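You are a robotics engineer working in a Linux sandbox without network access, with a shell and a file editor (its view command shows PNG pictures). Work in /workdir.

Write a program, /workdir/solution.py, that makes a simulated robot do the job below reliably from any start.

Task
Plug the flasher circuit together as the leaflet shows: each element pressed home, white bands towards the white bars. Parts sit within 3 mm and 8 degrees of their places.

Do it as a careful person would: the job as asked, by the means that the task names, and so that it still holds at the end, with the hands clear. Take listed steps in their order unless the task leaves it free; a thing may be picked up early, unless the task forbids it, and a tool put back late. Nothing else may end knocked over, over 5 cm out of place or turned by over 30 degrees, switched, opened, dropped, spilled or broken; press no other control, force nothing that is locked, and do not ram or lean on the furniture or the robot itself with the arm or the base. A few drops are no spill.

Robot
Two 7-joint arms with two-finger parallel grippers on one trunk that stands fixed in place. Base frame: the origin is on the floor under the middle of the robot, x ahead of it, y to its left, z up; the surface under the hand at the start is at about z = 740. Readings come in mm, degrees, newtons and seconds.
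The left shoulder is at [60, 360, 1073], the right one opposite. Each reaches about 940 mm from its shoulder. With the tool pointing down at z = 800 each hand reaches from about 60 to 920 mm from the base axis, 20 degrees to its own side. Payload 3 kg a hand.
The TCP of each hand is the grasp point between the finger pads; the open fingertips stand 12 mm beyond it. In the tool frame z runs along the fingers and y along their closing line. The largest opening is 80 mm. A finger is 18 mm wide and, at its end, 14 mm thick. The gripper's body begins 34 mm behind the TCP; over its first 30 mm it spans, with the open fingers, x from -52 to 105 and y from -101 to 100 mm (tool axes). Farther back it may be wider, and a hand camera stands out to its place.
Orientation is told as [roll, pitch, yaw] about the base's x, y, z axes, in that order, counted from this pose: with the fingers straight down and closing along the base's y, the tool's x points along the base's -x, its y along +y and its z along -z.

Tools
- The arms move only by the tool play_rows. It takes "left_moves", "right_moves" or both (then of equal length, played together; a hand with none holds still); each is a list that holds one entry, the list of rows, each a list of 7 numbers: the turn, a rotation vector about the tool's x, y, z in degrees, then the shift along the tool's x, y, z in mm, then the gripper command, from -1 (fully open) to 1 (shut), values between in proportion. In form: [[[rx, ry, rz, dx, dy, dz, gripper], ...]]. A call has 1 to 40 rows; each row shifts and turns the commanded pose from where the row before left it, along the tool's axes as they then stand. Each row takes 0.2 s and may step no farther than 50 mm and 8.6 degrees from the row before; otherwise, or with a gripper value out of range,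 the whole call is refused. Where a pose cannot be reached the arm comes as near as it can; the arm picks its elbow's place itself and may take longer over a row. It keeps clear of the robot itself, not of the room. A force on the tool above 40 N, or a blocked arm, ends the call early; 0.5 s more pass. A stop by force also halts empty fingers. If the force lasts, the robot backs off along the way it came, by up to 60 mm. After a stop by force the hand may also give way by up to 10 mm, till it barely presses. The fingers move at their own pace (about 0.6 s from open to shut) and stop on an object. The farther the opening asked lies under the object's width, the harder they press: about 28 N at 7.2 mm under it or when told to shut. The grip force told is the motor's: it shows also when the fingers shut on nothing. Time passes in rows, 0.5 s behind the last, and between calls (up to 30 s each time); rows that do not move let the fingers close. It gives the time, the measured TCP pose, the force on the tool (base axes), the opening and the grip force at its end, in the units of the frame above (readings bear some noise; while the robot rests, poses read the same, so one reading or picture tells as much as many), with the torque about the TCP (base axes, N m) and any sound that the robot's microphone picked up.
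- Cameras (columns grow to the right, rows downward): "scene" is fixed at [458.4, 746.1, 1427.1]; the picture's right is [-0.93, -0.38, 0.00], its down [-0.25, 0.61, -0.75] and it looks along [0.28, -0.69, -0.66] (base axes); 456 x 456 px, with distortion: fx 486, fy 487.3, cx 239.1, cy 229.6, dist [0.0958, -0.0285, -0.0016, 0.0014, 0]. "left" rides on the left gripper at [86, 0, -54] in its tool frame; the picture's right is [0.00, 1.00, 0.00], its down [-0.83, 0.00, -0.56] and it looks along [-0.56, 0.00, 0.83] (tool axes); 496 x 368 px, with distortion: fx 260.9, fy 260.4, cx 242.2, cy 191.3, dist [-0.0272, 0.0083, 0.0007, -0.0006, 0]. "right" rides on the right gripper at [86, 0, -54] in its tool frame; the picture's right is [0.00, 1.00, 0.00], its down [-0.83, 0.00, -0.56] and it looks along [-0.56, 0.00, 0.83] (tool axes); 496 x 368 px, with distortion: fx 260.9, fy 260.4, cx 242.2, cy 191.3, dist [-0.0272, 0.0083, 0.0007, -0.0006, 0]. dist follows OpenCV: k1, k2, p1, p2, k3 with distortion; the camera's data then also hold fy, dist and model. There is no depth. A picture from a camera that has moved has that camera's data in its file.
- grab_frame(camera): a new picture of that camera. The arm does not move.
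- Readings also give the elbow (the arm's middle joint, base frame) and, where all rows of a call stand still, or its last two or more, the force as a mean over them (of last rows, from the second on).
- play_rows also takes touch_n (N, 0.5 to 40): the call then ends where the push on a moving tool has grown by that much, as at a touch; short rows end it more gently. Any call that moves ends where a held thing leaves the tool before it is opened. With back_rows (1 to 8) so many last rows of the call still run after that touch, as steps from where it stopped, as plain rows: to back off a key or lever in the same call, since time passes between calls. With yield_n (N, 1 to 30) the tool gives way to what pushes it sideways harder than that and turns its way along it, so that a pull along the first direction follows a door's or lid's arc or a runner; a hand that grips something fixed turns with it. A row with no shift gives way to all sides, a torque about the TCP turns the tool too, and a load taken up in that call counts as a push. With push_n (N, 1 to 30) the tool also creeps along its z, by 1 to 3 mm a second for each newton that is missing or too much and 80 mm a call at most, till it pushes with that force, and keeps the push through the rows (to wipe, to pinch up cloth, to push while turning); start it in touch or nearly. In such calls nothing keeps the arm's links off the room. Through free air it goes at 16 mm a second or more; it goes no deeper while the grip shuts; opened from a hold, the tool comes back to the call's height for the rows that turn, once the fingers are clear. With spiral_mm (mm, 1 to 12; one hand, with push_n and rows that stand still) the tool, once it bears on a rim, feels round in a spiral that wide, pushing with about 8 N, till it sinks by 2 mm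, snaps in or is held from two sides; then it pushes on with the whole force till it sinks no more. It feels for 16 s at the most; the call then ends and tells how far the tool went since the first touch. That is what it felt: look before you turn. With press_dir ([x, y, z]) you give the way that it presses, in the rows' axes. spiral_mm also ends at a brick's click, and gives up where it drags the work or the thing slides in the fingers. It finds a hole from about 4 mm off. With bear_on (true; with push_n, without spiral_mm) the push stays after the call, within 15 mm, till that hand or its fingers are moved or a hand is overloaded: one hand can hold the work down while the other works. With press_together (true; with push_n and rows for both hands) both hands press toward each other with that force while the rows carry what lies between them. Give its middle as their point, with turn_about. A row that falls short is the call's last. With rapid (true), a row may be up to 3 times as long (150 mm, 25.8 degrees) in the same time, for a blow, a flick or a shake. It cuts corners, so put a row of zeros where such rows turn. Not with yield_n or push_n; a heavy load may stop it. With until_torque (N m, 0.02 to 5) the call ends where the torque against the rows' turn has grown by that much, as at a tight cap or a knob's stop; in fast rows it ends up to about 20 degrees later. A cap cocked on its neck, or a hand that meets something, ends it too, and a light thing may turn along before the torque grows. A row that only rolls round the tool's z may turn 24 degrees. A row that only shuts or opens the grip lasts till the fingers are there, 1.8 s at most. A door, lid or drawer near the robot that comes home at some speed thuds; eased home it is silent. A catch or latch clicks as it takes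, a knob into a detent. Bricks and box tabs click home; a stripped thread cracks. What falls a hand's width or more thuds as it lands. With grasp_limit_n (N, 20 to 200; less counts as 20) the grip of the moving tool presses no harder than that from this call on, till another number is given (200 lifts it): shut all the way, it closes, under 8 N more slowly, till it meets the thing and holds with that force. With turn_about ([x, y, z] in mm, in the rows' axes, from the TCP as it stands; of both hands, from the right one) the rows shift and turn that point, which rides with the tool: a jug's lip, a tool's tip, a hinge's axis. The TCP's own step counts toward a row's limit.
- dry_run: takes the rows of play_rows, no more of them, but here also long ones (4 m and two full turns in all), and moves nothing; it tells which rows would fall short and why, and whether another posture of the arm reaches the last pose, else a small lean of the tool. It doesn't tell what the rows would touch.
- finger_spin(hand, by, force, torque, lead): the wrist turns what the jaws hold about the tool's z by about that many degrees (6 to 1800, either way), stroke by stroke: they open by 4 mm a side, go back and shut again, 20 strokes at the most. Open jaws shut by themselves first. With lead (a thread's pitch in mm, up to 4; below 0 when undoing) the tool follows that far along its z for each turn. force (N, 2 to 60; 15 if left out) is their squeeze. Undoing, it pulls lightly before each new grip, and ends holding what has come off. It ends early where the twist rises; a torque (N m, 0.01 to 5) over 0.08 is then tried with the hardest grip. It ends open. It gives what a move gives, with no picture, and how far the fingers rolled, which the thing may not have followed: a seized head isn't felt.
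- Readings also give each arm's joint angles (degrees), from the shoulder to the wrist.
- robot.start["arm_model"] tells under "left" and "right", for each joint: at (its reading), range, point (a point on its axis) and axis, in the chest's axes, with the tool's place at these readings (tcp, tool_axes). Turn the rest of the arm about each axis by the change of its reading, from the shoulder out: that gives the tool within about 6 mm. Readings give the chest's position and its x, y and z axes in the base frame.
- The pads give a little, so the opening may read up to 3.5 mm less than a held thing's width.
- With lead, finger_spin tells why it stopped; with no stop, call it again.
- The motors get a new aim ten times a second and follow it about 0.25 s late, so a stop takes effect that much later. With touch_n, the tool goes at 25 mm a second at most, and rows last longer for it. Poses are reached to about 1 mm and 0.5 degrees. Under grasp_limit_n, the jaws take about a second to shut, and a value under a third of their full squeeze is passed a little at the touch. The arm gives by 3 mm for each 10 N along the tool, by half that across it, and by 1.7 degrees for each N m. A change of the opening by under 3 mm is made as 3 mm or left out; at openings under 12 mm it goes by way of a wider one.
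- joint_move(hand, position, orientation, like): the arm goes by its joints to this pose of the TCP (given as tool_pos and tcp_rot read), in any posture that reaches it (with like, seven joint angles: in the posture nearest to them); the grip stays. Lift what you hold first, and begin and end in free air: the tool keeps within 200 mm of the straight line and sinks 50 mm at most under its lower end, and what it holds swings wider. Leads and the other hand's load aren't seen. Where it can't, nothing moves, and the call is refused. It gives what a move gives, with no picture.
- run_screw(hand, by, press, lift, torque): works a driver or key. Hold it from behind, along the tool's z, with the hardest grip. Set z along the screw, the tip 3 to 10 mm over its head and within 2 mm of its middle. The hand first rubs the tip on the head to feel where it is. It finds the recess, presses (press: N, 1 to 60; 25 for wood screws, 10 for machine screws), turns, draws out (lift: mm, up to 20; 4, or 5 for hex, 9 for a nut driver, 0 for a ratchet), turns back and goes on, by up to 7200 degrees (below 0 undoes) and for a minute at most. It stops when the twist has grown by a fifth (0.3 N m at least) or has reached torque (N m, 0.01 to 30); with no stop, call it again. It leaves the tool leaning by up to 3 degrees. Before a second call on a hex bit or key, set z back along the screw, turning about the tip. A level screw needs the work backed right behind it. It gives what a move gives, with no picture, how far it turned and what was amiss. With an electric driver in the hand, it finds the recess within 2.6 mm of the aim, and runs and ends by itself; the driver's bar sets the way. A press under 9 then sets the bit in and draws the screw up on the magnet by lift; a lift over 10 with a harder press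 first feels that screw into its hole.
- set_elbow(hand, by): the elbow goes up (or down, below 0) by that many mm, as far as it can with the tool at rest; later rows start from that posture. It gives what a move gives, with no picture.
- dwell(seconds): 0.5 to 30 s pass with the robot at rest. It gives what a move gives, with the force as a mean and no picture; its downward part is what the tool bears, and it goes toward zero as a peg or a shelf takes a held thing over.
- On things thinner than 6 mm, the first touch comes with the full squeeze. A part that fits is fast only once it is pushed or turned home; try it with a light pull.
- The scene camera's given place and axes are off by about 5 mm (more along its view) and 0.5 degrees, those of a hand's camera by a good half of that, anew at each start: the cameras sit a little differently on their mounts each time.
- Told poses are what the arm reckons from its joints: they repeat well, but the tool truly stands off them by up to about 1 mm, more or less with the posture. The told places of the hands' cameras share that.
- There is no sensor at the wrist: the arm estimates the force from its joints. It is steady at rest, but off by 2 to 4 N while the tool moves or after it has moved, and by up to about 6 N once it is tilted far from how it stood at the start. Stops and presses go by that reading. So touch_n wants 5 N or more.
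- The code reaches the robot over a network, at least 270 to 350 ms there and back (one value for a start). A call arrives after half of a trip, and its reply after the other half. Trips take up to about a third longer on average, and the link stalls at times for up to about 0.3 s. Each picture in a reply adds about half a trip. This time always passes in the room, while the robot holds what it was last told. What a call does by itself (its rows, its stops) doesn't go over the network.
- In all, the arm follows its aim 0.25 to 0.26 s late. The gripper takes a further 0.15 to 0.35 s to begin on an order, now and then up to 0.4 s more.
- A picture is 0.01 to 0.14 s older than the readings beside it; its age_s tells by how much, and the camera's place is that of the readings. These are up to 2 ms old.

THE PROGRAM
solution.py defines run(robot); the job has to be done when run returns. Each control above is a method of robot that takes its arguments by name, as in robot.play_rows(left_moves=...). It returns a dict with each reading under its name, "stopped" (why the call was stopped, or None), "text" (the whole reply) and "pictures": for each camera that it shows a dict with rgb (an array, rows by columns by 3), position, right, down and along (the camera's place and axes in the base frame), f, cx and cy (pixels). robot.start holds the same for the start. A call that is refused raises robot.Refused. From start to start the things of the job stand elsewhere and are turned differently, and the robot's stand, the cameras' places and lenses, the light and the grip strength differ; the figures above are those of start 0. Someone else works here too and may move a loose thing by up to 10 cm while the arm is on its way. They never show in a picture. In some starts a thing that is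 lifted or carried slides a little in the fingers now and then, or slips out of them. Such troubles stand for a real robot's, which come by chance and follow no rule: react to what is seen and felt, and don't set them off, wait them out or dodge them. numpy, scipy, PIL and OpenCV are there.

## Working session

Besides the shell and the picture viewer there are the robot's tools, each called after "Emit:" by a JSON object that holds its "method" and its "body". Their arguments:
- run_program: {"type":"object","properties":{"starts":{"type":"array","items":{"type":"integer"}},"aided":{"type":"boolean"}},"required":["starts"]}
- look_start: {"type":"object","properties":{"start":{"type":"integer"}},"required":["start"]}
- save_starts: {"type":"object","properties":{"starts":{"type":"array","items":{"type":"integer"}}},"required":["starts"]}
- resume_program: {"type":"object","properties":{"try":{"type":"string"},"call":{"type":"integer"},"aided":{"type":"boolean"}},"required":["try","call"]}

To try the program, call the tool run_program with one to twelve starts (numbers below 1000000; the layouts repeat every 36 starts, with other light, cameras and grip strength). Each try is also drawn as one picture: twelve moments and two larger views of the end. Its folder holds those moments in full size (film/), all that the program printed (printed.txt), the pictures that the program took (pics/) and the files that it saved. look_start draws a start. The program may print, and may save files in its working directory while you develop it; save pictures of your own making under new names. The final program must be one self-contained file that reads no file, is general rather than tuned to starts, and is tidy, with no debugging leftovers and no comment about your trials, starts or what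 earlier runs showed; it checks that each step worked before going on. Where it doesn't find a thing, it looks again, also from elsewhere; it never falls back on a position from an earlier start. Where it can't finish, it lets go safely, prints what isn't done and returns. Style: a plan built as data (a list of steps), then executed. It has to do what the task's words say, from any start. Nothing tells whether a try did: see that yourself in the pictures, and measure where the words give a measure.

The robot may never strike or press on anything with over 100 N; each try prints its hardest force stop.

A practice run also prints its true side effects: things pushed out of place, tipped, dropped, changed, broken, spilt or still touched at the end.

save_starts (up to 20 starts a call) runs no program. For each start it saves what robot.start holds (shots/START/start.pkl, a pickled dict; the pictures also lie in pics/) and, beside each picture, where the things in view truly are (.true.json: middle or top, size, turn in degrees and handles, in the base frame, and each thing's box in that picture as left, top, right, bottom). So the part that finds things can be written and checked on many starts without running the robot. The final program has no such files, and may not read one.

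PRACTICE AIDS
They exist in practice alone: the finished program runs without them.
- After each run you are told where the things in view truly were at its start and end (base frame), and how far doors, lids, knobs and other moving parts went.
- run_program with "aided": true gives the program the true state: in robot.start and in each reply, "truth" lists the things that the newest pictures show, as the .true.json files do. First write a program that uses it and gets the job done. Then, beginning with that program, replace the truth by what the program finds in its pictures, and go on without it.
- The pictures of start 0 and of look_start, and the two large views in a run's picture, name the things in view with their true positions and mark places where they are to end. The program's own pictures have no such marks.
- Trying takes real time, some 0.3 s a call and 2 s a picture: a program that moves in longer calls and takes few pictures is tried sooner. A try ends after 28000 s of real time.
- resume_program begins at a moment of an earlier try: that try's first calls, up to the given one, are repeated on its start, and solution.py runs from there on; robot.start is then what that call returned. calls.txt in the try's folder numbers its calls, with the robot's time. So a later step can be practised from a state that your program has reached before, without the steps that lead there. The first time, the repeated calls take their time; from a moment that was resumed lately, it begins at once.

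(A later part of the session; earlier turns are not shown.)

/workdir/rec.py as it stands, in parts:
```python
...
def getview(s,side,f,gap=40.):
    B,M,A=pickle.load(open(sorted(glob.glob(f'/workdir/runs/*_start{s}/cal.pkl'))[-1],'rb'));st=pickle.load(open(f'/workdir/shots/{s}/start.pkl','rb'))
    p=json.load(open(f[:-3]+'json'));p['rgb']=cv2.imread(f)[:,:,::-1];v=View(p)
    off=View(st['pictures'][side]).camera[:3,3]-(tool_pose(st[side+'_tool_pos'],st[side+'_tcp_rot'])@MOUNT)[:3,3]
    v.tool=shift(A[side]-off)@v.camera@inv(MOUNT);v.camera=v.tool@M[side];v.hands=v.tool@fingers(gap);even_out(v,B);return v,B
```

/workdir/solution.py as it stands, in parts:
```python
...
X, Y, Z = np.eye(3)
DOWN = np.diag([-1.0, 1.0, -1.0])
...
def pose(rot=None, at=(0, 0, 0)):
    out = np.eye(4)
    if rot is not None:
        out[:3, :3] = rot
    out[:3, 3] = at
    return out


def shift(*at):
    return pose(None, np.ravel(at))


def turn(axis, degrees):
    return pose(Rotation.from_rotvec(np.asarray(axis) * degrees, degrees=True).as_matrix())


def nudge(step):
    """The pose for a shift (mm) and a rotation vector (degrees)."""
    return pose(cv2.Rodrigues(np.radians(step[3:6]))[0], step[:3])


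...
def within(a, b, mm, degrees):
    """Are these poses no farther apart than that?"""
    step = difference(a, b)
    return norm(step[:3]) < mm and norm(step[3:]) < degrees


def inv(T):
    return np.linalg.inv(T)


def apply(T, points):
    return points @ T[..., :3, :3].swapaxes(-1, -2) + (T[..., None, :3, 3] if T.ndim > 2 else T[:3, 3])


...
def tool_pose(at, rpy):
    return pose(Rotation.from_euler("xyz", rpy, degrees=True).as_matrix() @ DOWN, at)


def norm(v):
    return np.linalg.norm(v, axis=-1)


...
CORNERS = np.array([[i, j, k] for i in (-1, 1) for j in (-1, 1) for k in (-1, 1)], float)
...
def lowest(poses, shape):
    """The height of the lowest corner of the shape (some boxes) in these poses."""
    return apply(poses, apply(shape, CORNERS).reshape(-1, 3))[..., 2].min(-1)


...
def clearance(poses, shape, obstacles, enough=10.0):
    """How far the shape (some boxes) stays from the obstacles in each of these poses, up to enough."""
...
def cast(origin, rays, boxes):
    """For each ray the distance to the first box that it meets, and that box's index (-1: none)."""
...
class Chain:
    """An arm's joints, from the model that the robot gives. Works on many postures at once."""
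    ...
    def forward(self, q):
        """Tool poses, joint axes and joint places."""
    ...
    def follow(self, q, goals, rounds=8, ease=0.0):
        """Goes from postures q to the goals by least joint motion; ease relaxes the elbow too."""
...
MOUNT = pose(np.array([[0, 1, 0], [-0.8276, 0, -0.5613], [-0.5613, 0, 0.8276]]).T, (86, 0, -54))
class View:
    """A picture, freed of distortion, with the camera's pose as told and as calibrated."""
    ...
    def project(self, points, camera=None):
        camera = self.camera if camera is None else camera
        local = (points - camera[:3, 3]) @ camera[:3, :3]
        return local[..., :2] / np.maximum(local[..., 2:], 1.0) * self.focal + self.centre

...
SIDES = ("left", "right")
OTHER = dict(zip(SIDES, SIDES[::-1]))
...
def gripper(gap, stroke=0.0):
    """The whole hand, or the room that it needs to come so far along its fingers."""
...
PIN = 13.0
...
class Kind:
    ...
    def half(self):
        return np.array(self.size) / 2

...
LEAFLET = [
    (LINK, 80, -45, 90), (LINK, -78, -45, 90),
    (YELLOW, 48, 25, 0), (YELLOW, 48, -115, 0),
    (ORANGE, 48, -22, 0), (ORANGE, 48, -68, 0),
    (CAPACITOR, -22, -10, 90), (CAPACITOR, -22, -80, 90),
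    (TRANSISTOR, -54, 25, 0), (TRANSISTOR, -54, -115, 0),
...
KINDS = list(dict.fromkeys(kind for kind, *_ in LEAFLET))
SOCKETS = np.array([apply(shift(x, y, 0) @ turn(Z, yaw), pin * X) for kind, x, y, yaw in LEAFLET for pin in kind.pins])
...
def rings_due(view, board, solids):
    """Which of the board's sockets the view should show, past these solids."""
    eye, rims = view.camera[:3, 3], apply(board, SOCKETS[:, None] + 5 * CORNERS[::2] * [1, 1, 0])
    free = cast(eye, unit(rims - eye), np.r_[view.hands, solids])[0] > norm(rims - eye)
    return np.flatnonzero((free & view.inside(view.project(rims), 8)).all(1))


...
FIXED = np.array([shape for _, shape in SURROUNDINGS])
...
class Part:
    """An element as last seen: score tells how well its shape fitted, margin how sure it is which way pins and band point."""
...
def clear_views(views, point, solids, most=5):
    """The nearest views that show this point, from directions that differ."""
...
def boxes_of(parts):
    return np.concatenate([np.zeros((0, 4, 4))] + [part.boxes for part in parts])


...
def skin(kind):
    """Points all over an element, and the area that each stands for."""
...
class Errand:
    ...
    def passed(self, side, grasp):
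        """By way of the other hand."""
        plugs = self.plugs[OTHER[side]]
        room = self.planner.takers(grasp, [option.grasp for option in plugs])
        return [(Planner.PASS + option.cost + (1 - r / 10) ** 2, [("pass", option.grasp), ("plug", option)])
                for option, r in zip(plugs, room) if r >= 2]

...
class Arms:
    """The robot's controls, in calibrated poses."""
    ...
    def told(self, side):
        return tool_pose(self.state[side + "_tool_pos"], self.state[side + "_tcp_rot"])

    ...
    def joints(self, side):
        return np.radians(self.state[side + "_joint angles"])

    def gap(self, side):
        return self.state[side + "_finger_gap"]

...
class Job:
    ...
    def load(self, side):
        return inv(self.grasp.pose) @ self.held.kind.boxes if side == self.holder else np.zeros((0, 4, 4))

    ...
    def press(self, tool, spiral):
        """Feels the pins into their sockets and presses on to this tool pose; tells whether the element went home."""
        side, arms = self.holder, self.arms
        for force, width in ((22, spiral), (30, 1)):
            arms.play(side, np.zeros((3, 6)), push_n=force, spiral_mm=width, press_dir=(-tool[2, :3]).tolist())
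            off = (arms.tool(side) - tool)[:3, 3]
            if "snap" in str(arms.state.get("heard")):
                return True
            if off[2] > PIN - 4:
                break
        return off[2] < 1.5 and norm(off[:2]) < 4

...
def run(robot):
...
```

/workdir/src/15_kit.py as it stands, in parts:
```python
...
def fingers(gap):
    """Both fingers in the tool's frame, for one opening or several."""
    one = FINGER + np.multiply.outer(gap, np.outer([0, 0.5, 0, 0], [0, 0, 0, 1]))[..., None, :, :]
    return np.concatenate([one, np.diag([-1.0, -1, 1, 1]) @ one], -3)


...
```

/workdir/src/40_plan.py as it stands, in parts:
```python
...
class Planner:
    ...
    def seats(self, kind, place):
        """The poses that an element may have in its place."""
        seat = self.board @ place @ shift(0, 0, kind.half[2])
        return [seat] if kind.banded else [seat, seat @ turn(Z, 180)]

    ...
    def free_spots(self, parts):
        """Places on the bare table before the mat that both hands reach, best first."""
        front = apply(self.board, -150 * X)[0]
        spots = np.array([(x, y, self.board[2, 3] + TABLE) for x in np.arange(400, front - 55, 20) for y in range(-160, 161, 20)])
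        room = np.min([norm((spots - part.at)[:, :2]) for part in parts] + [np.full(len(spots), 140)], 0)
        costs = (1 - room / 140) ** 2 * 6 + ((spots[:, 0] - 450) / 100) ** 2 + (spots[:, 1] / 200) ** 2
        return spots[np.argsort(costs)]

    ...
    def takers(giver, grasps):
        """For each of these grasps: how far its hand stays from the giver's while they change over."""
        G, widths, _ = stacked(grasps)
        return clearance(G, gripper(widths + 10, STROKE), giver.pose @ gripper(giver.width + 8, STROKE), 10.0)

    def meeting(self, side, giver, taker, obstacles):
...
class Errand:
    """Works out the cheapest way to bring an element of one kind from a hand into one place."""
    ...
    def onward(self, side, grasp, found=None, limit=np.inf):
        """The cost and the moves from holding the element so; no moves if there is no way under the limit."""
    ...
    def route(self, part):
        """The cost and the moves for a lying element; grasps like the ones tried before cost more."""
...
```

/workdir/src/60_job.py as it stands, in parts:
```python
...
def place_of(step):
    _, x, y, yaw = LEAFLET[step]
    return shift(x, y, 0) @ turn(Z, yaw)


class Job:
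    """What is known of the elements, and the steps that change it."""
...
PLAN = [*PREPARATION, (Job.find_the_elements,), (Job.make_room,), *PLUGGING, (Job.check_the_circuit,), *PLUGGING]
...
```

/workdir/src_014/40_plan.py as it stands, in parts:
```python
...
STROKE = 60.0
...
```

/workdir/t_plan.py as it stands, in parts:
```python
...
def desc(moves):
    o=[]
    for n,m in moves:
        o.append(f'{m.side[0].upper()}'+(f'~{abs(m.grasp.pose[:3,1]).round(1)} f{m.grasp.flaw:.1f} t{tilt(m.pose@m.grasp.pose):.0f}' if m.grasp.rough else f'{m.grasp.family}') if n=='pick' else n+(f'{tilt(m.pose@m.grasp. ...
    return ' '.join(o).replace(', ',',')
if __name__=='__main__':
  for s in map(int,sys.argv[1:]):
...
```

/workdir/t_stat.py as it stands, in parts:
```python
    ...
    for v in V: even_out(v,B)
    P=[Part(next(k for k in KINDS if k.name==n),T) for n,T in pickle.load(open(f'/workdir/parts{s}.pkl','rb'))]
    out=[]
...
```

```bash
cd /workdir && cat > mock.py <<'EOF'
"""offline control-flow test: kinematic mock robot with truth-based perception"""
import sys,pickle,glob,time,traceback,numpy as np,importlib
import solution as S
from solution import *
np.set_printoptions(precision=1,suppress=True,linewidth=200)
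class Refused(Exception): pass
class TP:
    def __init__(s,kind,T): s.kind,s.pose,s.hands,s.seated=kind,T,{},False
class Mock:
    Refused=Refused
    def __init__(m,s,seed,pslip,pmove):
        m.rng=np.random.default_rng(seed);m.pslip,m.pmove=pslip,pmove
        m.B=pickle.load(open(sorted(glob.glob(f'/workdir/runs/*_start{s}/cal.pkl'))[-1],'rb'))[0]
        m.start=pickle.load(open(f'/workdir/shots/{s}/start.pkl','rb'))
        m.P=[TP(next(k for k in KINDS if k.name==n),T) for n,T in pickle.load(open(f'/workdir/parts{s}.pkl','rb'))]
        m.ch={h:Chain(m.start,h) for h in SIDES};m.q={h:np.radians(m.start[h+'_joint angles']) for h in SIDES}
        m.T={h:tool_pose(m.start[h+'_tool_pos'],m.start[h+'_tcp_rot']) for h in SIDES};m.gap=dict.fromkeys(SIDES,80.);m.ask=dict(m.gap);m.t=0;m.ev=[];m.fixed=m.B@FIXED
    def note(m,t): m.ev.append(t);print(f'    [{m.t:.0f}] ** {t}')
    def state(m,**k):
        d=dict(stopped=None,time_s=m.t,text='')
        for h in SIDES:
            d[h+'_tool_pos']=m.T[h][:3,3].tolist();d[h+'_tcp_rot']=Rotation.from_matrix(m.T[h][:3,:3]@DOWN).as_euler('xyz',degrees=True).tolist()
            d[h+'_joint angles']=np.degrees(m.q[h]).tolist();d[h+'_finger_gap']=m.gap[h]
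        d.update(k);return d
    def held(m,h): return next((p for p in m.P if h in p.hands),None)
    def settle(m,p,scatter=0):
        at=p.pose[:3,3]+np.r_[m.rng.normal(0,scatter,2),0]
        for k in range(200):
            if scatter or abs(p.pose[2,1])<.9: R=turn(Z,m.rng.uniform(0,360))@turn(X,m.rng.choice([90,-90]))
            else: R=pose(p.pose[:3,:3])
            T=shift(at[0],at[1],0)@R
            sup=m.fixed[:3];z=max(900-cast(np.r_[c[:2],900.],-Z[None],sup)[0][0] for c in apply(T@p.kind.body,CORNERS))
            T=shift(0,0,z-lowest(T,p.kind.boxes))@T
            if clearance(T[None],p.kind.boxes,np.r_[m.fixed[3:],boxes_of(Part(o.kind,o.pose) for o in m.P if o is not p)])[0]>0: break
            at=at+np.r_[m.rng.normal(0,6,2),0]
        p.pose=T
    def set(m,h,T,check=True):
        m.T[h]=T;p=m.held(h)
        if p is not None and not p.seated and len(p.hands)==1: p.pose=T@p.hands[h]
        if not check: return
        shape=gripper(m.gap[h])
        obs=[(o.kind.name,o.pose@o.kind.boxes) for o in m.P if o is not p]+[('other hand',m.T[OTHER[h]]@gripper(m.gap[OTHER[h]]))]+[('fixed',m.fixed)]
        for n,b in obs:
            c=clearance(T[None],shape,b,3.)[0]
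            if c<-1.5 and n not in('',) and (n!=getattr(m,'lastn',None) or m.t-m.lastt>5): 
                m.lastn,m.lastt=n,m.t
                if n in('fixed','other hand') or not any(norm(o.pose[:3,3]-T[:3,3])<30 and o.kind.name==n for o in m.P): m.note(f'COLLISION {h} {n} {c:.1f}')
    def mishap(m,h,w):
        p=m.held(h)
        if p is not None and len(p.hands)==1 and not p.seated and p.pose[2,3]>790:
            r=m.rng.random()
            if r<m.pslip*w:
                p.hands={};m.gap[h]=0.;m.settle(p,15);m.note(f'drop {p.kind.name} at {apply(inv(m.B),p.pose[:3,3])}');return 'the held thing left the tool'
            if r<2*m.pslip*w:
                p.hands[h]=nudge(m.rng.normal(size=6)*[2,0,2,0,6,0])@p.hands[h];m.note(f'slide {p.kind.name}')
        if m.rng.random()<m.pmove*w:
            c=[o for o in m.P if not o.hands and not o.seated]
            if c: o=c[m.rng.integers(len(c))];m.settle(o,45);m.note(f'moved {o.kind.name} to {apply(inv(m.B),o.pose[:3,3])}')
    def joint_move(m,hand,position,orientation,like):
        T=tool_pose(position,orientation);q,ok=m.ch[hand].follow(np.radians(like)[None],T[None],20)
        if not ok[0] or m.rng.random()<.02: raise Refused('no way')
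        for U in m.ch[hand].forward(np.linspace(m.q[hand],q[0],8))[0]: m.set(hand,U)
        m.q[hand]=q[0];m.set(hand,T);m.t+=3.5
        return m.state(stopped=m.mishap(hand,1))
    def play_rows(m,left_moves=None,right_moves=None,**o):
        h='left' if left_moves else 'right';rows=(left_moves or right_moves)[0];m.t+=.9;out={}
        assert 1<=len(rows)<=40
        for r in rows:
            if norm(np.array(r[3:6]))>50 or norm(np.array(r[:3]))>8.6 or abs(r[6])>1: raise Refused(f'row {r}')
        for r in rows:
            m.t+=.2;ask=(1-r[6])*40
            if abs(ask-m.ask[h])>.01:
                m.ask[h]=ask;p=m.held(h)
                if ask>0:
                    m.gap[h]=ask
                    if p is not None:
                        del p.hands[h]
                        if not p.hands and not p.seated:
                            z=p.pose[2,3];m.settle(p)
                            if z-p.pose[2,3]>25: m.note(f'LET FALL {p.kind.name} {z-p.pose[2,3]:.0f}')
                else:
                    m.gap[h]=0.
                    for p in m.P:
                        x,y,z=apply(inv(m.T[h])@p.pose,skin(p.kind)[0]).T;i=(abs(x)<9)&(z<12)&(z>-20)&(abs(y)<40)
                        if i.sum()>3 and norm(p.pose[:3,3]-m.T[h][:3,3])<32:
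                            m.gap[h]=np.ptp(y[i])-.6;G=shift(0,-(y[i].max()+y[i].min())/2*(not p.hands),0)@inv(m.T[h])@p.pose;p.hands[h]=G;break
            T=m.T[h]@nudge(np.r_[r[3:6],r[:3]]);q,ok=m.ch[h].follow(m.q[h][None],T[None],10)
            if not ok[0]: m.note(f'row falls short {h}')
            m.q[h]=q[0];m.set(h,T)
        if 'push_n' in o:
            m.t+=5;p=m.held(h)
            if p is not None:
                L=inv(m.B)@p.pose;pins=apply(L,np.array([[x,0,-p.kind.half[2]-PIN] for x in p.kind.pins]))
                if norm(pins[:,None,:2]-SOCKETS[:,:2]).min(1).max()<o['spiral_mm'] and m.rng.random()>m.pslip*2:
                    m.set(h,shift(0,0,p.kind.half[2]-L[2,3])@m.T[h],False);p.seated=True;out['heard']='snap'
                else: m.note('no seat')
        elif norm(np.array(rows)[:,3:6]).sum()>10 and np.sum([ (m.T[h][:3,:3]@r[3:6])[2] for r in rows])>0: out['stopped']=m.mishap(h,.5)
        return m.state(**out)
    def grab_frame(m,camera):
        m.t+=.6;return dict(pictures={camera:dict(camera=m.T[camera]@MOUNT)})
def install(m):
    def vinit(v,p):
        v.focal=np.array([260.,260]);v.centre=np.array([245.,188]);v.size=np.array([496,368]);v.camera=p['camera'];v.tool=None;v.hands=np.zeros((0,4,4))
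    S.View.__init__=vinit
    ai=S.Arms.__init__
    def ainit(a,r): ai(a,r);a.lens_shifts=dict.fromkeys(SIDES,np.zeros(3))
    if not hasattr(S,'_p'): S.Arms.__init__=ainit;S._p=1
    S.find_board=lambda views:m.B
    S.calibrate=lambda shots,b:(m.B,dict.fromkeys(SIDES,MOUNT),dict.fromkeys(SIDES,np.zeros(3)))
    S.even_out=lambda v,b:None
    def near(kind,at,r):
        c=[p for p in m.P if p.kind is kind and norm(p.pose[:3,3]-at)<r]
        return min(c,key=lambda p:norm(p.pose[:3,3]-at)) if c else None
    def noisy(T): return T@nudge(m.rng.normal(size=6)*[.2,.2,.2,.4,.4,.4])
    def fit_(views,kind,centre,board,others,known=None):
        p=near(kind,centre,32)
        return Part(kind,noisy(p.pose),.8,.5) if p else Part(kind,shift(centre),.1,0)
    def refit_(views,part,axes,slack,board,others):
        p=near(part.kind,part.at,12)
        if p:
            for T in [p.pose]+([] if p.kind.banded else [p.pose@turn(Z,180)]):
                if within(T,part.pose,12,25): return replace(part,pose=noisy(T),score=.8,margin=.5)
        return replace(part,score=.05,margin=-.1)
    def search_(views,board,wanted,known):
        out=[];w=list(wanted)
        for p in m.P:
            if p.kind in w and not p.hands and all(norm(o.at-p.pose[:3,3])>13 for o in known) and len(clear_views(views,p.pose[:3,3],m.fixed))>=2:
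                out.append(Part(p.kind,noisy(p.pose),m.rng.choice([.8,.8,.8,.6]),.5));w.remove(p.kind)
        return out
    def rings_(view,board,reach=12):
        w=rings_due(view,board,boxes_of(Part(p.kind,p.pose) for p in m.P));return w,view.project(apply(board,SOCKETS[w]))
    S.fit,S.refit,S.search,S.find_rings=fit_,refit_,search_,rings_
if __name__=='__main__':
    pslip,pmove,seed=float(sys.argv[1]),float(sys.argv[2]),int(sys.argv[3])
    for s in map(int,sys.argv[4:]):
        m=Mock(s,seed*100+s,pslip,pmove);install(m);t0=time.time();print('=====',s,len(m.P),flush=True)
        try: S.run(m)
        except Exception: traceback.print_exc(file=sys.stdout)
        ok=sum(any(p.seated and p.kind is k and norm(apply(inv(m.B),p.pose[:3,3])[:2]-(x,y))<4 for p in m.P) for k,x,y,_ in LEAFLET)
        print(f'RESULT {s}: {ok}/16 robot {m.t:.0f}s cpu {time.time()-t0:.0f}s bad {[e for e in m.ev if e[:4].isupper() or "short" in e]}',flush=True)
EOF
export OMP_NUM_THREADS=1; (timeout 500 python mock.py 0 0 0 15 0 31 > m1.txt 2>&1 &); timeout 500 python mock.py 0.04 0.01 1 1 2 > m2.txt 2>&1; sleep 20; cat m1.txt m2.txt
```

```text
===== 15 16
  link, left hand: pick, pass, plug
  link, left hand: pick, lay
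  link, right hand: pick, lay
  link, right hand: pick, lay
  link, left hand: pick, lay
  link, right hand: pick, lay
  link, right hand: pick, lay
  link, left hand: pick, pass, plug
  yellow resistor, right hand: pick, pass, plug
  yellow resistor, right hand: pick, pass, plug
  orange resistor, right hand: pick, plug
  orange resistor, right hand: pick, pass, plug
    [672] ** COLLISION left other hand -1.5
  capacitor, left hand: pick, lay
  capacitor, right hand: pick, pass, plug
  capacitor, right hand: pick, lay
  capacitor, right hand: pick, pass, plug
  transistor, right hand: pick, pass, plug
  transistor, left hand: pick, lay
  transistor, left hand: pick, pass, plug
  red lamp, right hand: pick, lay
  red lamp, right hand: pick, pass, plug
  green lamp, right hand: pick, plug
  key, right hand: pick, pass, plug
    [1108] ** COLLISION left other hand -1.9
  fuse, right hand: pick, lay
  fuse, left hand: pick, pass, plug
  supply, left hand: pick, pass, plug
  diode, right hand: pick, pass, plug
All elements are plugged in.
RESULT 15: 16/16 robot 1366s cpu 53s bad ['COLLISION left other hand -1.5', 'COLLISION left other hand -1.9']
===== 0 16
  link, right hand: pick, pass, plug
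  link, left hand: pick, lay
  link, left hand: pick, pass, plug
  yellow resistor, right hand: pick, plug
  yellow resistor, left hand: pick, pass, plug
  orange resistor, left hand: pick, lay
  orange resistor, right hand: pick, pass, plug
  orange resistor, right hand: pick, lay
  orange resistor, left hand: pick, pass, plug
  capacitor, right hand: pick, plug
  capacitor, left hand: pick, lay
  capacitor, left hand: pick, pass, plug
  transistor, right hand: pick, lay
  transistor, left hand: pick, pass, plug
  transistor, left hand: pick, lay
  transistor, left hand: pick, pass, plug
  red lamp, right hand: pick, pass, plug
  green lamp, left hand: pick, plug
  key, right hand: pick, pass, plug
  fuse, right hand: pick, pass, plug
  supply, left hand: pick, lay
  supply, right hand: pick, pass, plug
  diode, right hand: pick, pass, plug
All elements are plugged in.
RESULT 0: 16/16 robot 1158s cpu 45s bad []
===== 31 16
  link, left hand: pick, lay
  link, right hand: pick, pass, plug
  link, right hand: pick, lay
  link, left hand: pick, pass, plug
  yellow resistor, left hand: pick, pass, plug
  yellow resistor, right hand: pick, lay
  yellow resistor, left hand: pick, pass, plug
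  orange resistor, left hand: pick, pass, plug
  orange resistor, right hand: pick, lay
  orange resistor, right hand: pick, pass, plug
  capacitor, left hand: pick, pass, plug
  capacitor, right hand: pick, lay
  capacitor, right hand: pick, pass, plug
  transistor, right hand: pick, plug
  transistor, left hand: pick, pass, plug
  red lamp, right hand: pick, lay
  red lamp, right hand: pick, pass, plug
  green lamp, left hand: pick, lay
  green lamp, right hand: pick, pass, plug
  key, left hand: pick, lay
  key, right hand: pick, pass, plug
  fuse, left hand: pick, plug
  supply, left hand: pick, lay
  supply, right hand: pick, pass, plug
  diode, right hand: pick, pass, plug
All elements are plugged in.
RESULT 31: 16/16 robot 1226s cpu 47s bad []
===== 1 16
  link, right hand: pick, lay
  link, left hand: pick, lay
  link, left hand: pick, lay
  link, left hand: pick, lay
    [280] ** slide link
  link, left hand: pick, lay
  link, left hand: pick, lay
    [329] ** slide link
  link, left hand: pick, pass, plug
    [343] ** drop link at [-285.5   21.1  -24. ]
  the link is not in the fingers
  link, left hand: pick, pass, plug
  the sockets are not to be seen where they should be
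  link, right hand: pick, lay
  link, left hand: pick, pass, plug
  link, left hand: pick, lay
  link, right hand: pick, pass, plug
  yellow resistor, right hand: pick, plug
  yellow resistor, left hand: pick, pass, plug
  orange resistor, left hand: pick, lay
  orange resistor, left hand: pick, pass, plug
    [804] ** slide orange resistor
  orange resistor, right hand: pick, lay
  orange resistor, left hand: pick, pass, plug
  capacitor, left hand: pick, lay
  capacitor, right hand: pick, pass, plug
  capacitor, left hand: pick, lay
  capacitor, left hand: pick, pass, plug
  transistor, right hand: pick, plug
    [1073] ** no seat
  transistor, left hand: pick, lay
  transistor, left hand: pick, pass, plug
  red lamp, right hand: pick, pass, plug
  green lamp, left hand: pick, pass, lay
    [1227] ** drop green lamp at [-255.8   24.3  -21. ]
  the left arm was stopped on its way: the held thing left the tool
  green lamp, left hand: pick, pass, plug
  key, right hand: pick, pass, plug
  fuse, right hand: pick, pass, plug
    [1388] ** slide fuse
    [1397] ** no seat
  supply, left hand: pick, pass, plug
    [1455] ** slide supply
  diode, right hand: pick, lay
  diode, right hand: pick, pass, plug
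    [1509] ** slide diode
All elements are plugged in.
RESULT 1: 16/16 robot 1581s cpu 76s bad []
===== 2 16
  link, left hand: pick, pass, plug
  link, left hand: pick, lay
  link, right hand: pick, lay
  link, left hand: pick, lay
  link, left hand: pick, lay
    [360] ** moved green lamp to [-24.  162.1 -15. ]
  link, right hand: pick, pass, plug
  yellow resistor, left hand: pick, pass, plug
  yellow resistor, right hand: pick, lay
  yellow resistor, left hand: pick, pass, plug
  orange resistor, left hand: pick, plug
  orange resistor, right hand: pick, lay
  orange resistor, left hand: pick, pass, plug
  capacitor, right hand: pick, plug
    [678] ** drop capacitor at [  71.6 -229.2  -15. ]
  the right arm was stopped on its way: the held thing left the tool
  capacitor, left hand: pick, pass, plug
  capacitor, right hand: pick, lay
  capacitor, right hand: pick, pass, plug
  transistor, left hand: pick, lay
  transistor, right hand: pick, pass, plug
  transistor, right hand: pick, lay
  transistor, right hand: pick, pass, plug
  red lamp, left hand: pick, lay
  red lamp, right hand: pick, pass, plug
  green lamp, left hand: pick, plug
  the green lamp does not lie as expected
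  green lamp, left hand: pick, lay
  green lamp, left hand: pick, pass, plug
  key, left hand: pick, pass, plug
    [1174] ** drop key at [-177.6   43.5  -21. ]
  the left arm was stopped on its way: the held thing left the tool
  key, right hand: pick, pass, plug
    [1235] ** no seat
  fuse, right hand: pick, plug
  supply, left hand: pick, plug
  diode, right hand: pick, plug
    [1331] ** drop diode at [-88.6  47.5   9. ]
  the right arm was stopped on its way: the held thing left the tool
  diode, left hand: pick, lay
  diode, left hand: pick, pass, plug
    [1398] ** drop diode at [-164.9   26.   -21. ]
  the right arm was stopped on its way: the held thing left the tool
  diode, right hand: pick, pass, plug
    [1433] ** COLLISION left other hand -1.5
    [1442] ** drop diode at [-94.4  85.8   9. ]
  the left arm was stopped on its way: the held thing left the tool
  diode, right hand: pick, pass, plug
All elements are plugged in.
RESULT 2: 16/16 robot 1559s cpu 63s bad ['COLLISION left other hand -1.5']
```

```bash
cd /workdir && cat > t.py <<'EOF'
import mock,sys,traceback
from mock import *
oa=S.Job.attempt
def att(self,part,errand,moves,step=None):
    o=moves[0][1];print('   at',apply(inv(self.board),part.at),'R',part.pose[2,:3].round(2),'fam',o.grasp.family,'rough',o.grasp.rough,'cost',round(o.cost,1),step,[round(x.cost,1) for n,x in moves if n in('lay','plug')])
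    return oa(self,part,errand,moves,step)
S.Job.attempt=att
oo=S.Errand.onward
oc=S.Job.carry
def car(self,errand,step):
    print('     carry rough',self.grasp.rough,[m for m,_ in errand.onward(self.holder,self.grasp,self.held.pose)[1]]);return oc(self,errand,step)
S.Job.carry=car
on=Mock.note
def note(m,t):
    on(m,t)
    if 'COLL' in t: print([f.name+':'+str(f.lineno) for f in traceback.extract_stack()[-9:-3]])
Mock.note=note
s=int(sys.argv[1]);m=Mock(s,s,0,0);install(m)
S.PLAN[:]=S.PLAN[:4+int(sys.argv[2])]
S.run(m)
EOF
export OMP_NUM_THREADS=1; python t.py 15 6 > m1.txt & python t.py 1 2 > m2.txt; wait; cat m1.txt m2.txt | cut -c1-220
```

```text
   at [-193.7  109.3  -24.4] R [ 0. -1. -0.] fam (0, 105, -1) rough False cost 0.9 0 [np.float64(0.1)]
  link, left hand: pick, pass, plug
     carry rough False ['pass', 'plug']
   at [173.9 231.7 -19.3] R [-0.3  1.  -0. ] fam (0,) rough True cost 2.8 1 [np.float64(3.2)]
  link, left hand: pick, lay
     carry rough True ['lay']
   at [-210.   154.6  -19.2] R [-0.3  1.  -0. ] fam (0,) rough True cost 1.1 1 [np.float64(2.0)]
  link, right hand: pick, lay
     carry rough True ['lay']
   at [-209.8  155.2  -19.5] R [-0.3  1.  -0. ] fam (4,) rough True cost 1.2 1 [np.float64(2.1)]
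  link, right hand: pick, lay
     carry rough True ['lay']
   at [-210.   154.3  -19.6] R [-0.3  1.   0. ] fam (5,) rough True cost 1.6 1 [np.float64(2.2)]
  link, left hand: pick, lay
     carry rough True ['lay']
   at [-210.3  154.9  -21.1] R [-0.2  1.  -0. ] fam (2,) rough True cost 1.6 1 [np.float64(2.3)]
  link, right hand: pick, lay
     carry rough True ['lay']
   at [-210.2  155.   -20.8] R [-0.2  1.  -0. ] fam (0, 270, -1) rough False cost 3.1 1 [np.float64(1.2)]
  link, right hand: pick, lay
     carry rough False ['lay']
   at [-209.7  155.1  -24.2] R [ 0.  1. -0.] fam (0, 255, 1) rough False cost 3.7 1 [np.float64(0.1)]
  link, left hand: pick, pass, plug
     carry rough False ['pass', 'plug']
   at [136.8 -59.9 -15. ] R [-0.  1.  0.] fam (0, 255, 1) rough False cost 0.1 2 [np.float64(2.0)]
  yellow resistor, right hand: pick, pass, plug
     carry rough False ['pass', 'plug']
   at [-143.5  296.2  -15.1] R [ 0. -1.  0.] fam (0, 105, -1) rough False cost 1.3 3 [np.float64(2.5)]
  yellow resistor, right hand: pick, pass, plug
     carry rough False ['pass', 'plug']
   at [  11.9 -283.1   -0.4] R [0. 0. 1.] fam (1, 0, -1) rough False cost 0.1 4 [np.float64(0.1)]
  orange resistor, right hand: pick, plug
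     carry rough False ['plug']
   at [138.6 120.6 -15. ] R [0. 1. 0.] fam (0, 255, 1) rough False cost 0.3 5 [np.float64(2.1)]
  orange resistor, right hand: pick, pass, plug
     carry rough False ['pass', 'plug']
    [672] ** COLLISION left other hand -1.5
['attempt:1680', 'car:11', 'carry:1635', 'hand_over:1568', 'grip:1273', 'play:1244']
Not done: capacitor at (-22, -10), capacitor at (-22, -80), transistor at (-54, 25), transistor at (-54, -115), red lamp at (2, 25), green lamp at (2, -115), key at (78, 70), fuse at (48, 112), supply at (-14, 112), diod
   at [-152.9  119.2  -18.4] R [-0.2 -1.   0.2] fam (0, 90, 1) rough False cost 1.3 0 [np.float64(1.2)]
  link, right hand: pick, lay
     carry rough False ['lay']
   at [-310.3   24.9  -23.7] R [-0. -1.  0.] fam (0, 90, 1) rough False cost 0.4 0 [np.float64(0.4)]
  link, right hand: pick, lay
     carry rough False ['lay']
   at [-310.2   25.   -23.8] R [-0. -1. -0.] fam (0, 120, -1) rough False cost 1.7 0 [np.float64(1.7)]
  link, left hand: pick, pass, plug
     carry rough False ['pass', 'plug']
   at [-18.1 313.2 -18.2] R [0. 1. 0.] fam (0,) rough True cost 2.9 1 [np.float64(2.1)]
  link, left hand: pick, lay
     carry rough True ['lay']
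   at [-310.1   25.8  -24.2] R [ 0.  1. -0.] fam (0, 255, 1) rough False cost 0.9 1 [np.float64(0.1)]
  link, left hand: pick, pass, plug
     carry rough False ['pass', 'plug']
Not done: yellow resistor at (48, 25), yellow resistor at (48, -115), orange resistor at (48, -22), orange resistor at (48, -68), capacitor at (-22, -10), capacitor at (-22, -80), transistor at (-54, 25), transistor at (
```

```bash
cd /workdir && export OMP_NUM_THREADS=1 && (python t_plan.py 0 1 2 3 4 5 10 11 | cut -c1-110 > m1.txt & python t_plan.py 13 14 15 19 25 30 31 34 | cut -c1-110 > m2.txt; wait; cat m1.txt m2.txt) && python - <<'EOF'
import re
p='/workdir/src/40_plan.py';s=open(p).read()
s=s.replace("""        return clearance(G, gripper(widths + 10, STROKE), giver.pose @ gripper(giver.width + 8, STROKE), 10.0)
""","""        taker = np.concatenate([gripper(widths + 10, STROKE), fingers(widths)], -3)
        return clearance(G, taker, giver.pose @ np.r_[gripper(giver.width + 8, STROKE), fingers(giver.width)], 10.0)
""")
open(p,'w').write(s)
EOF
(python t_plan.py 0 1 2 3 4 5 10 11 | cut -c1-110 > m1.txt & python t_plan.py 13 14 15 19 25 30 31 34 | cut -c1-110 > m2.txt; wait; cat m1.txt m2.txt)
```

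```text
0 17s {'pass-plug': 6, 'lay': 7, 'plug': 3} link[152.  33.] 11.5 L~[0.9 0.  0.3] f3.2 t27 lay | orange[ -56. -
1 15s {'lay': 8, 'plug': 2, 'pass-plug': 5, 'pass-lay': 1} link[-18. 313.] 10.2 L~[1.  0.  0.1] f1.9 t2 lay | 
2 11s {'pass-plug': 4, 'lay': 6, 'plug': 6} link[-285. -267.] 9.5 R~[1.  0.3 0. ] f1.4 t4 lay | yellow[  33. -
3 17s {'pass-plug': 4, 'lay': 8, 'plug': 3, 'pass-pass-plug': 1} orange[ -42. -243.] 10.3 R~[0. 0. 1.] f2.5 t0
4 15s {'plug': 1, 'pass-plug': 8, 'lay': 7} orange[130. 170.] 11.7 L~[1.  0.1 0. ] f3.0 t11 lay | capaci[ 118.
5 13s {'pass-plug': 5, 'plug': 4, 'lay': 7} orange[ 162. -326.] 9.0 R~[1.  0.1 0. ] f1.0 t6 lay | orange[ 85. 
10 13s {'lay': 8, 'pass-plug': 5, 'plug': 3} link[-177. -123.] 10.5 R~[0. 0. 1.] f2.5 t29 lay | transi[ 184. -
11 15s {'lay': 7, 'plug': 6, 'pass-plug': 3} link[-21. 311.] 11.9 L~[0.  0.1 1. ] f3.7 t6 lay | orange[  48. -
13 20s {'lay': 8, 'pass-plug': 5, 'plug': 2} link[-101. -252.] 9.6 R~[1. 0. 0.] f1.8 t1 lay | orange[ 46. 238.
14 14s {'pass-plug': 3, 'lay': 11, 'plug': 2} yellow[  21. -228.] 10.1 R~[0. 0. 1.] f2.4 t0 lay | orange[ 158.
15 13s {'pass-plug': 8, 'lay': 6, 'plug': 2} link[174. 232.] 10.7 L~[0. 0. 1.] f2.3 t0 lay | capaci[-38. 310.]
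19 13s {'pass-plug': 6, 'plug': 4, 'lay': 6} capaci[ 144. -130.] 10.1 R~[0.8 0.  0.5] f2.2 t16 lay | transi[ 1
25 11s {'lay': 5, 'pass-plug': 6, 'plug': 5} link[-135. -226.] 9.4 R~[1. 0. 0.] f1.5 t3 lay | link[ 11. 244.] 
30 19s {'pass-plug': 7, 'lay': 9} link[149.  -6.] 11.3 L~[0. 0. 1.] f3.3 t16 lay | yellow[  33. -163.] 9.9 L~[
31 20s {'lay': 9, 'pass-plug': 5, 'plug': 2} link[-129. -175.] 10.7 L~[0. 0. 1.] f2.8 t0 lay | yellow[147. -67
34 16s {'lay': 11, 'plug': 3, 'pass-plug': 2} link[ 75. 240.] 10.1 L~[1.  0.  0.3] f2.3 t1 lay | orange[132.  
0 24s {'pass-plug': 5, 'lay': 8, 'plug': 3} link[152.  33.] 11.5 L~[0.9 0.  0.3] f3.2 t27 lay | orange[ -56. -
1 20s {'lay': 9, 'plug': 2, 'pass-plug': 4, 'pass-lay': 1} link[-18. 313.] 10.2 L~[1.  0.  0.1] f1.9 t2 lay | 
2 12s {'pass-plug': 4, 'lay': 6, 'plug': 6} link[-285. -267.] 9.5 R~[1.  0.3 0. ] f1.4 t4 lay | yellow[  33. -
3 21s {'pass-plug': 4, 'lay': 8, 'plug': 3, 'pass-pass-plug': 1} orange[ -42. -243.] 10.3 R~[0. 0. 1.] f2.5 t0
4 18s {'plug': 1, 'pass-plug': 7, 'lay': 8} orange[130. 170.] 11.7 L~[1.  0.1 0. ] f3.0 t11 lay | capaci[ 118.
5 14s {'pass-plug': 4, 'plug': 4, 'lay': 8} orange[ 162. -326.] 9.0 R~[1.  0.1 0. ] f1.0 t6 lay | orange[ 85. 
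10 13s {'lay': 10, 'pass-plug': 3, 'plug': 3} link[-177. -123.] 10.5 R~[0. 0. 1.] f2.5 t29 lay | transi[ 184. 
11 17s {'lay': 7, 'plug': 6, 'pass-plug': 3} link[-21. 311.] 11.9 L~[0.  0.1 1. ] f3.7 t6 lay | orange[  48. -
13 20s {'lay': 9, 'pass-plug': 4, 'plug': 2} link[-101. -252.] 9.6 R~[1. 0. 0.] f1.8 t1 lay | orange[ 46. 238.
14 13s {'pass-plug': 3, 'lay': 11, 'plug': 2} yellow[  21. -228.] 10.1 R~[0. 0. 1.] f2.4 t0 lay | orange[ 158.
15 13s {'pass-plug': 5, 'lay': 9, 'plug': 2} link[174. 232.] 10.7 L~[0. 0. 1.] f2.3 t0 lay | capaci[-38. 310.]
19 14s {'pass-plug': 6, 'plug': 4, 'lay': 6} capaci[ 144. -130.] 10.1 R~[0.8 0.  0.5] f2.2 t16 lay | transi[ 1
25 13s {'lay': 5, 'pass-plug': 6, 'plug': 5} link[-135. -226.] 9.4 R~[1. 0. 0.] f1.5 t3 lay | link[ 11. 244.] 
30 20s {'pass-plug': 7, 'lay': 9} link[149.  -6.] 11.3 L~[0. 0. 1.] f3.3 t16 lay | yellow[  33. -163.] 9.9 L~[
31 17s {'lay': 10, 'pass-plug': 4, 'plug': 2} link[-129. -175.] 10.7 L~[0. 0. 1.] f2.8 t0 lay | yellow[147. -6
34 16s {'lay': 11, 'plug': 3, 'pass-plug': 2} link[ 75. 240.] 10.1 L~[1.  0.  0.3] f2.3 t1 lay | orange[132.  
```

```bash
cd /workdir && cat > t.py <<'EOF'
from t_plan import *
for s in map(int,sys.argv[1:]):
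    pl,P=load(s);spot=pl.free_spots(P)[0];print(s,'board',pl.board[:3,3],'spot',spot)
    for step in (0,1,2,6,8,9,10,11,12,13,14,15):
        kind,x,y,yaw=LEAFLET[step];built=[Part(LEAFLET[k][0],pl.seats(LEAFLET[k][0],place_of(k))[0]) for k in range(step)]
        e=Errand(pl,kind,place_of(step),built);o=[]
        for yw in range(0,360,45):
            T=shift(spot+kind.half[1]*Z)@turn(Z,yw)@turn(X,90)
            c,m=e.route(Part(kind,T));o.append(f'{c:.1f}'+''.join(n[1] for n,_ in m[1:]))
            if yw==90: d=desc(m)+' taker '+str([(g.family,g.pose[:3,3].round(1)) for n,g in m if n=='pass'])+' giver '+str(m[0][1].grasp.pose[:3,3].round(1))
        print(' ',kind.name[:6],' '.join(o),d,flush=True)
EOF
export OMP_NUM_THREADS=1; python t.py 1 > m1.txt & python t.py 15 > m2.txt; wait; cat m1.txt m2.txt | cut -c1-220
```

```text
1 board [750.22 -24.83 770.1 ] spot [440.    0.  740.1]
  link 7.6a 7.6a 7.6a 7.6a 7.6a 7.6a 7.6a 7.6a L(0,270,-1) lay taker [] giver [-0.  9. -0.]
  link 3.6al 3.6al 3.6al 3.6al 3.6al 3.6al 3.6al 3.6al L(0,255,1) pass plug0 taker [((1, 0, 1), array([-0., -0.,  9.]))] giver [-0.  10.1 -2.7]
  yellow 3.0al 3.2al 3.0al 3.2al 3.0al 2.9al 2.9al 2.9al L(0,240,1) pass plug15 taker [((1, 15, -1), array([ 2.7, -0. , 10.1]))] giver [-0.   7.8 -4.5]
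  capaci 2.6al 2.9al 2.7al 2.9al 2.6al 2.5al 2.5al 2.5al L(0,240,1) pass plug0 taker [((1, 0, 1), array([-0., -0.,  9.]))] giver [-0.   7.8 -4.5]
  transi 2.6al 2.9al 2.7al 2.9al 2.6al 2.5al 2.5al 2.5al L(0,240,1) pass plug0 taker [((1, 0, -1), array([-0., -0.,  9.]))] giver [-0.   7.8 -4.5]
  transi 2.6al 3.3al 2.7al 2.9al 3.0al 2.5al 2.5al 2.5al L(0,240,1) pass plug0 taker [((1, 0, -1), array([-0., -0.,  9.]))] giver [-0.   7.8 -4.5]
  red la 2.6al 2.9al 2.7al 2.9al 2.6al 2.5al 2.5al 2.5al L(0,240,1) pass plug0 taker [((1, 0, 1), array([-0., -0.,  9.]))] giver [-0.   7.8 -4.5]
  green  2.6al 7.1a 2.7al 2.9al 3.0al 2.5al 2.5al 2.5al L(0,240,1) pass plug0 taker [((1, 0, -1), array([-0., -0.,  9.]))] giver [-0.   7.8 -4.5]
  key 5.5al 5.4al 5.2al 7.1a 5.1al 5.1al 5.1al 5.1al R(0,240,1) pass plug30 taker [((1, 330, 1), array([-6. , -0. , 10.4]))] giver [-0.   7.8 -4.5]
  fuse 3.1al 3.0al 2.8al 4.4al 2.7al 2.6al 2.6al 2.7al R(0,240,1) pass plug0 taker [((1, 0, -1), array([-0., -0.,  9.]))] giver [-0.   7.8 -4.5]
  supply 2.7al 2.7al 2.8al 2.9al 2.7al 2.7al 2.7al 2.7al R(0,240,1) pass plug0 taker [((1, 0, 1), array([-0. , -0. ,  7.5]))] giver [-0.   2.6 -1.5]
  diode 2.6al 2.9al 2.7al 2.9al 2.6al 2.5al 2.5al 2.5al L(0,240,1) pass plug0 taker [((1, 0, 1), array([-0., -0.,  9.]))] giver [-0.   7.8 -4.5]
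15 board [650.16 -74.97 769.95] spot [400.   -80.   739.95]
  link 3.6al 3.6al 3.6al 3.9al 4.1al 3.6al 3.6al 3.6al L(0,255,1) pass plug0 taker [((1, 0, 1), array([-0., -0.,  9.]))] giver [-0.  10.1 -2.7]
  link 3.6al 3.6al 3.6al 3.9al 3.7al 3.6al 3.6al 3.6al L(0,255,1) pass plug0 taker [((1, 0, 1), array([-0., -0.,  9.]))] giver [-0.  10.1 -2.7]
  yellow 2.6al 2.7al 2.6al 3.0al 3.0al 2.5al 2.7al 2.5al L(0,240,1) pass plug0 taker [((1, 0, 1), array([-0., -0.,  9.]))] giver [-0.   7.8 -4.5]
  capaci 2.6al 2.7al 2.6al 3.0al 3.0al 2.5al 2.7al 2.5al L(0,240,1) pass plug0 taker [((1, 0, 1), array([-0., -0.,  9.]))] giver [-0.   7.8 -4.5]
  transi 2.6al 2.7al 2.6al 3.0al 3.0al 2.5al 2.7al 2.5al L(0,240,1) pass plug0 taker [((1, 0, 1), array([-0., -0.,  9.]))] giver [-0.   7.8 -4.5]
  transi 2.6al 3.3al 2.6al 3.0al 3.0al 2.5al 2.7al 2.5al L(0,240,1) pass plug0 taker [((1, 0, 1), array([-0., -0.,  9.]))] giver [-0.   7.8 -4.5]
  red la 2.6al 2.7al 2.6al 3.0al 3.0al 2.5al 2.7al 2.5al L(0,240,1) pass plug0 taker [((1, 0, 1), array([-0., -0.,  9.]))] giver [-0.   7.8 -4.5]
  green  2.6al 3.3al 2.6al 3.0al 3.0al 2.5al 2.7al 2.5al L(0,240,1) pass plug0 taker [((1, 0, 1), array([-0., -0.,  9.]))] giver [-0.   7.8 -4.5]
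  key 2.6al 2.7al 2.6al 3.0al 3.0al 2.5al 2.7al 2.5al L(0,240,1) pass plug0 taker [((1, 0, 1), array([-0., -0.,  9.]))] giver [-0.   7.8 -4.5]
  fuse 2.6al 2.7al 2.6al 3.0al 3.0al 2.5al 2.7al 2.5al L(0,240,1) pass plug0 taker [((1, 0, 1), array([-0., -0.,  9.]))] giver [-0.   7.8 -4.5]
  supply 2.7al 2.7al 2.7al 2.7al 2.7al 2.7al 2.6al 2.7al R(0,225,-1) pass plug0 taker [((1, 0, 1), array([-0. , -0. ,  7.5]))] giver [-0.   3.2 -3.2]
  diode 2.6al 2.7al 2.6al 3.0al 3.0al 2.5al 2.7al 2.5al L(0,240,1) pass plug0 taker [((1, 0, 1), array([-0., -0.,  9.]))] giver [-0.   7.8 -4.5]
```

```bash
cd /workdir && ls shots/7 shots/7/pics; python - <<'EOF'
import json,glob
for s in range(36):
    seen={}
    for f in glob.glob(f'/workdir/shots/{s}/**/*.true.json',recursive=True):
        d=json.load(open(f))
        d=d if isinstance(d,list) else d.get('things',d)
        if s==0 and 'scene' in f: print(str(d)[:900])
        for t in (d if isinstance(d,list) else []):
            if 'board' in t.get('name',''): seen[t['name']]={k:v for k,v in t.items() if k not in('box','name')}
    print(s,str(seen)[:200])
EOF
```

```text
shots/7:
pics
start.pkl

shots/7/pics:
000_left.json
000_left.png
000_left.true.json
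000_right.json
000_right.png
000_right.true.json
000_scene.json
000_scene.png
000_scene.true.json
[{'name': 'supply block', 'centre': [854.0, 390.0, 760.0], 'size': [28.0, 54.0, 33.0], 'yaw': -45.0, 'tilt': 90, 'foot_top_z': [746.0, 774.0], 'box': [81, 325, 112, 363]}, {'name': 'fuse element', 'centre': [837.0, -61.0, 755.0], 'size': [18.0, 36.0, 36.0], 'yaw': -11.0, 'tilt': 90, 'foot_top_z': [746.0, 764.0], 'box': [213, 184, 231, 200]}, {'name': 'key element', 'centre': [533.0, 59.0, 752.0], 'size': [36.0, 18.0, 38.0], 'yaw': 9.0, 'tilt': 89, 'foot_top_z': [740.0, 765.0], 'box': [331, 255, 352, 273]}, {'name': 'diode element', 'centre': [738.0, -227.0, 755.0], 'size': [36.0, 18.0, 35.0], 'yaw': -3.0, 'tilt': 90, 'foot_top_z': [746.0, 764.0], 'box': [279, 156, 296, 168]}, {'name': 'small resistor element', 'centre': [578.0, 382.0, 755.0], 'size': [18.0, 36.0, 35.0], 'yaw': -71.0, 'tilt': 90, 'foot_top_z': [746.0, 764.0], 'box': [248, 387, 273, 411]}, {'name': 'small resistor element'
0 {}
1 {}
2 {}
3 {}
4 {}
5 {}
6 {}
7 {}
8 {}
9 {}
10 {}
11 {}
12 {}
13 {}
14 {}
15 {}
16 {}
17 {}
18 {}
19 {}
20 {}
21 {}
22 {}
23 {}
24 {}
25 {}
26 {}
27 {}
28 {}
29 {}
30 {}
31 {}
32 {}
33 {}
34 {}
35 {}
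```

```bash
cd /workdir && python - <<'EOF'
import json,glob
names={}
for s in range(36):
    seen={}
    for f in glob.glob(f'/workdir/shots/{s}/pics/*.true.json'):
        for t in json.load(open(f)):
            names[t['name']]=names.get(t['name'],0)+1
            if 'element' not in t['name'] and 'supply' not in t['name']: seen[t['name']]={k:v for k,v in t.items() if k in('centre','yaw','top','size')}
    print(s,str(seen)[:230])
print(names)
EOF
```

```text
Traceback (most recent call last):
  File "<stdin>", line 7, in <module>
TypeError: string indices must be integers, not 'str'
```

```bash
cd /workdir && python - <<'EOF'
import json,glob
names={}
for s in range(36):
    seen={}
    for f in glob.glob(f'/workdir/shots/{s}/pics/*.true.json'):
        for t in json.load(open(f)):
            if isinstance(t,str): names[t[:60]]=1;continue
            names[t['name']]=names.get(t['name'],0)+1
            if 'element' not in t['name'] and 'supply' not in t['name']: seen[t['name']]=[v for k,v in t.items() if k in('centre','yaw','top','size')]
    print(s,str(seen)[:200])
print(names)
EOF
python - <<'EOF'
import pickle,glob,numpy as np
for f in sorted(glob.glob('/workdir/runs/*/cal.pkl')):
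    B=pickle.load(open(f,'rb'))[0];print(f.split('/')[-2],B[:3,3].round(0),round(np.degrees(np.arctan2(B[1,0],B[0,0])),1),end=' | ')
EOF
```

```text
0 {}
1 {}
2 {}
3 {}
4 {}
5 {}
6 {}
7 {}
8 {}
9 {}
10 {}
11 {}
12 {}
13 {}
14 {}
15 {}
16 {}
17 {}
18 {}
19 {}
20 {}
21 {}
22 {}
23 {}
24 {}
25 {}
26 {}
27 {}
28 {}
29 {}
30 {}
31 {}
32 {}
33 {}
34 {}
35 {}
{'time_s': 1, 'things': 1}
010_start0 [700.  75. 770.] -0.0 | 010_start1 [750. -25. 770.] 0.0 | 010_start2 [650. -25. 770.] -0.0 | 010_start3 [650.  25. 770.] 0.1 | 011_start10 [650. -25. 770.] -0.1 | 011_start11 [700. 126. 770.] 0.1 | 011_start13 [650.  25. 770.] 0.0 | 011_start14 [651. -25. 770.] -0.0 | 011_start15 [650. -75. 770.] 0.0 | 011_start19 [650.  75. 770.] -0.1 | 011_start25 [650.  25. 770.] -0.0 | 011_start30 [650.  75. 770.] -0.0 | 011_start31 [700.  75. 770.] -0.0 | 011_start34 [651.  75. 771.] 0.0 | 011_start4 [650.  25. 770.] -0.0 | 011_start5 [699.  75. 771.] 0.1 | 
```

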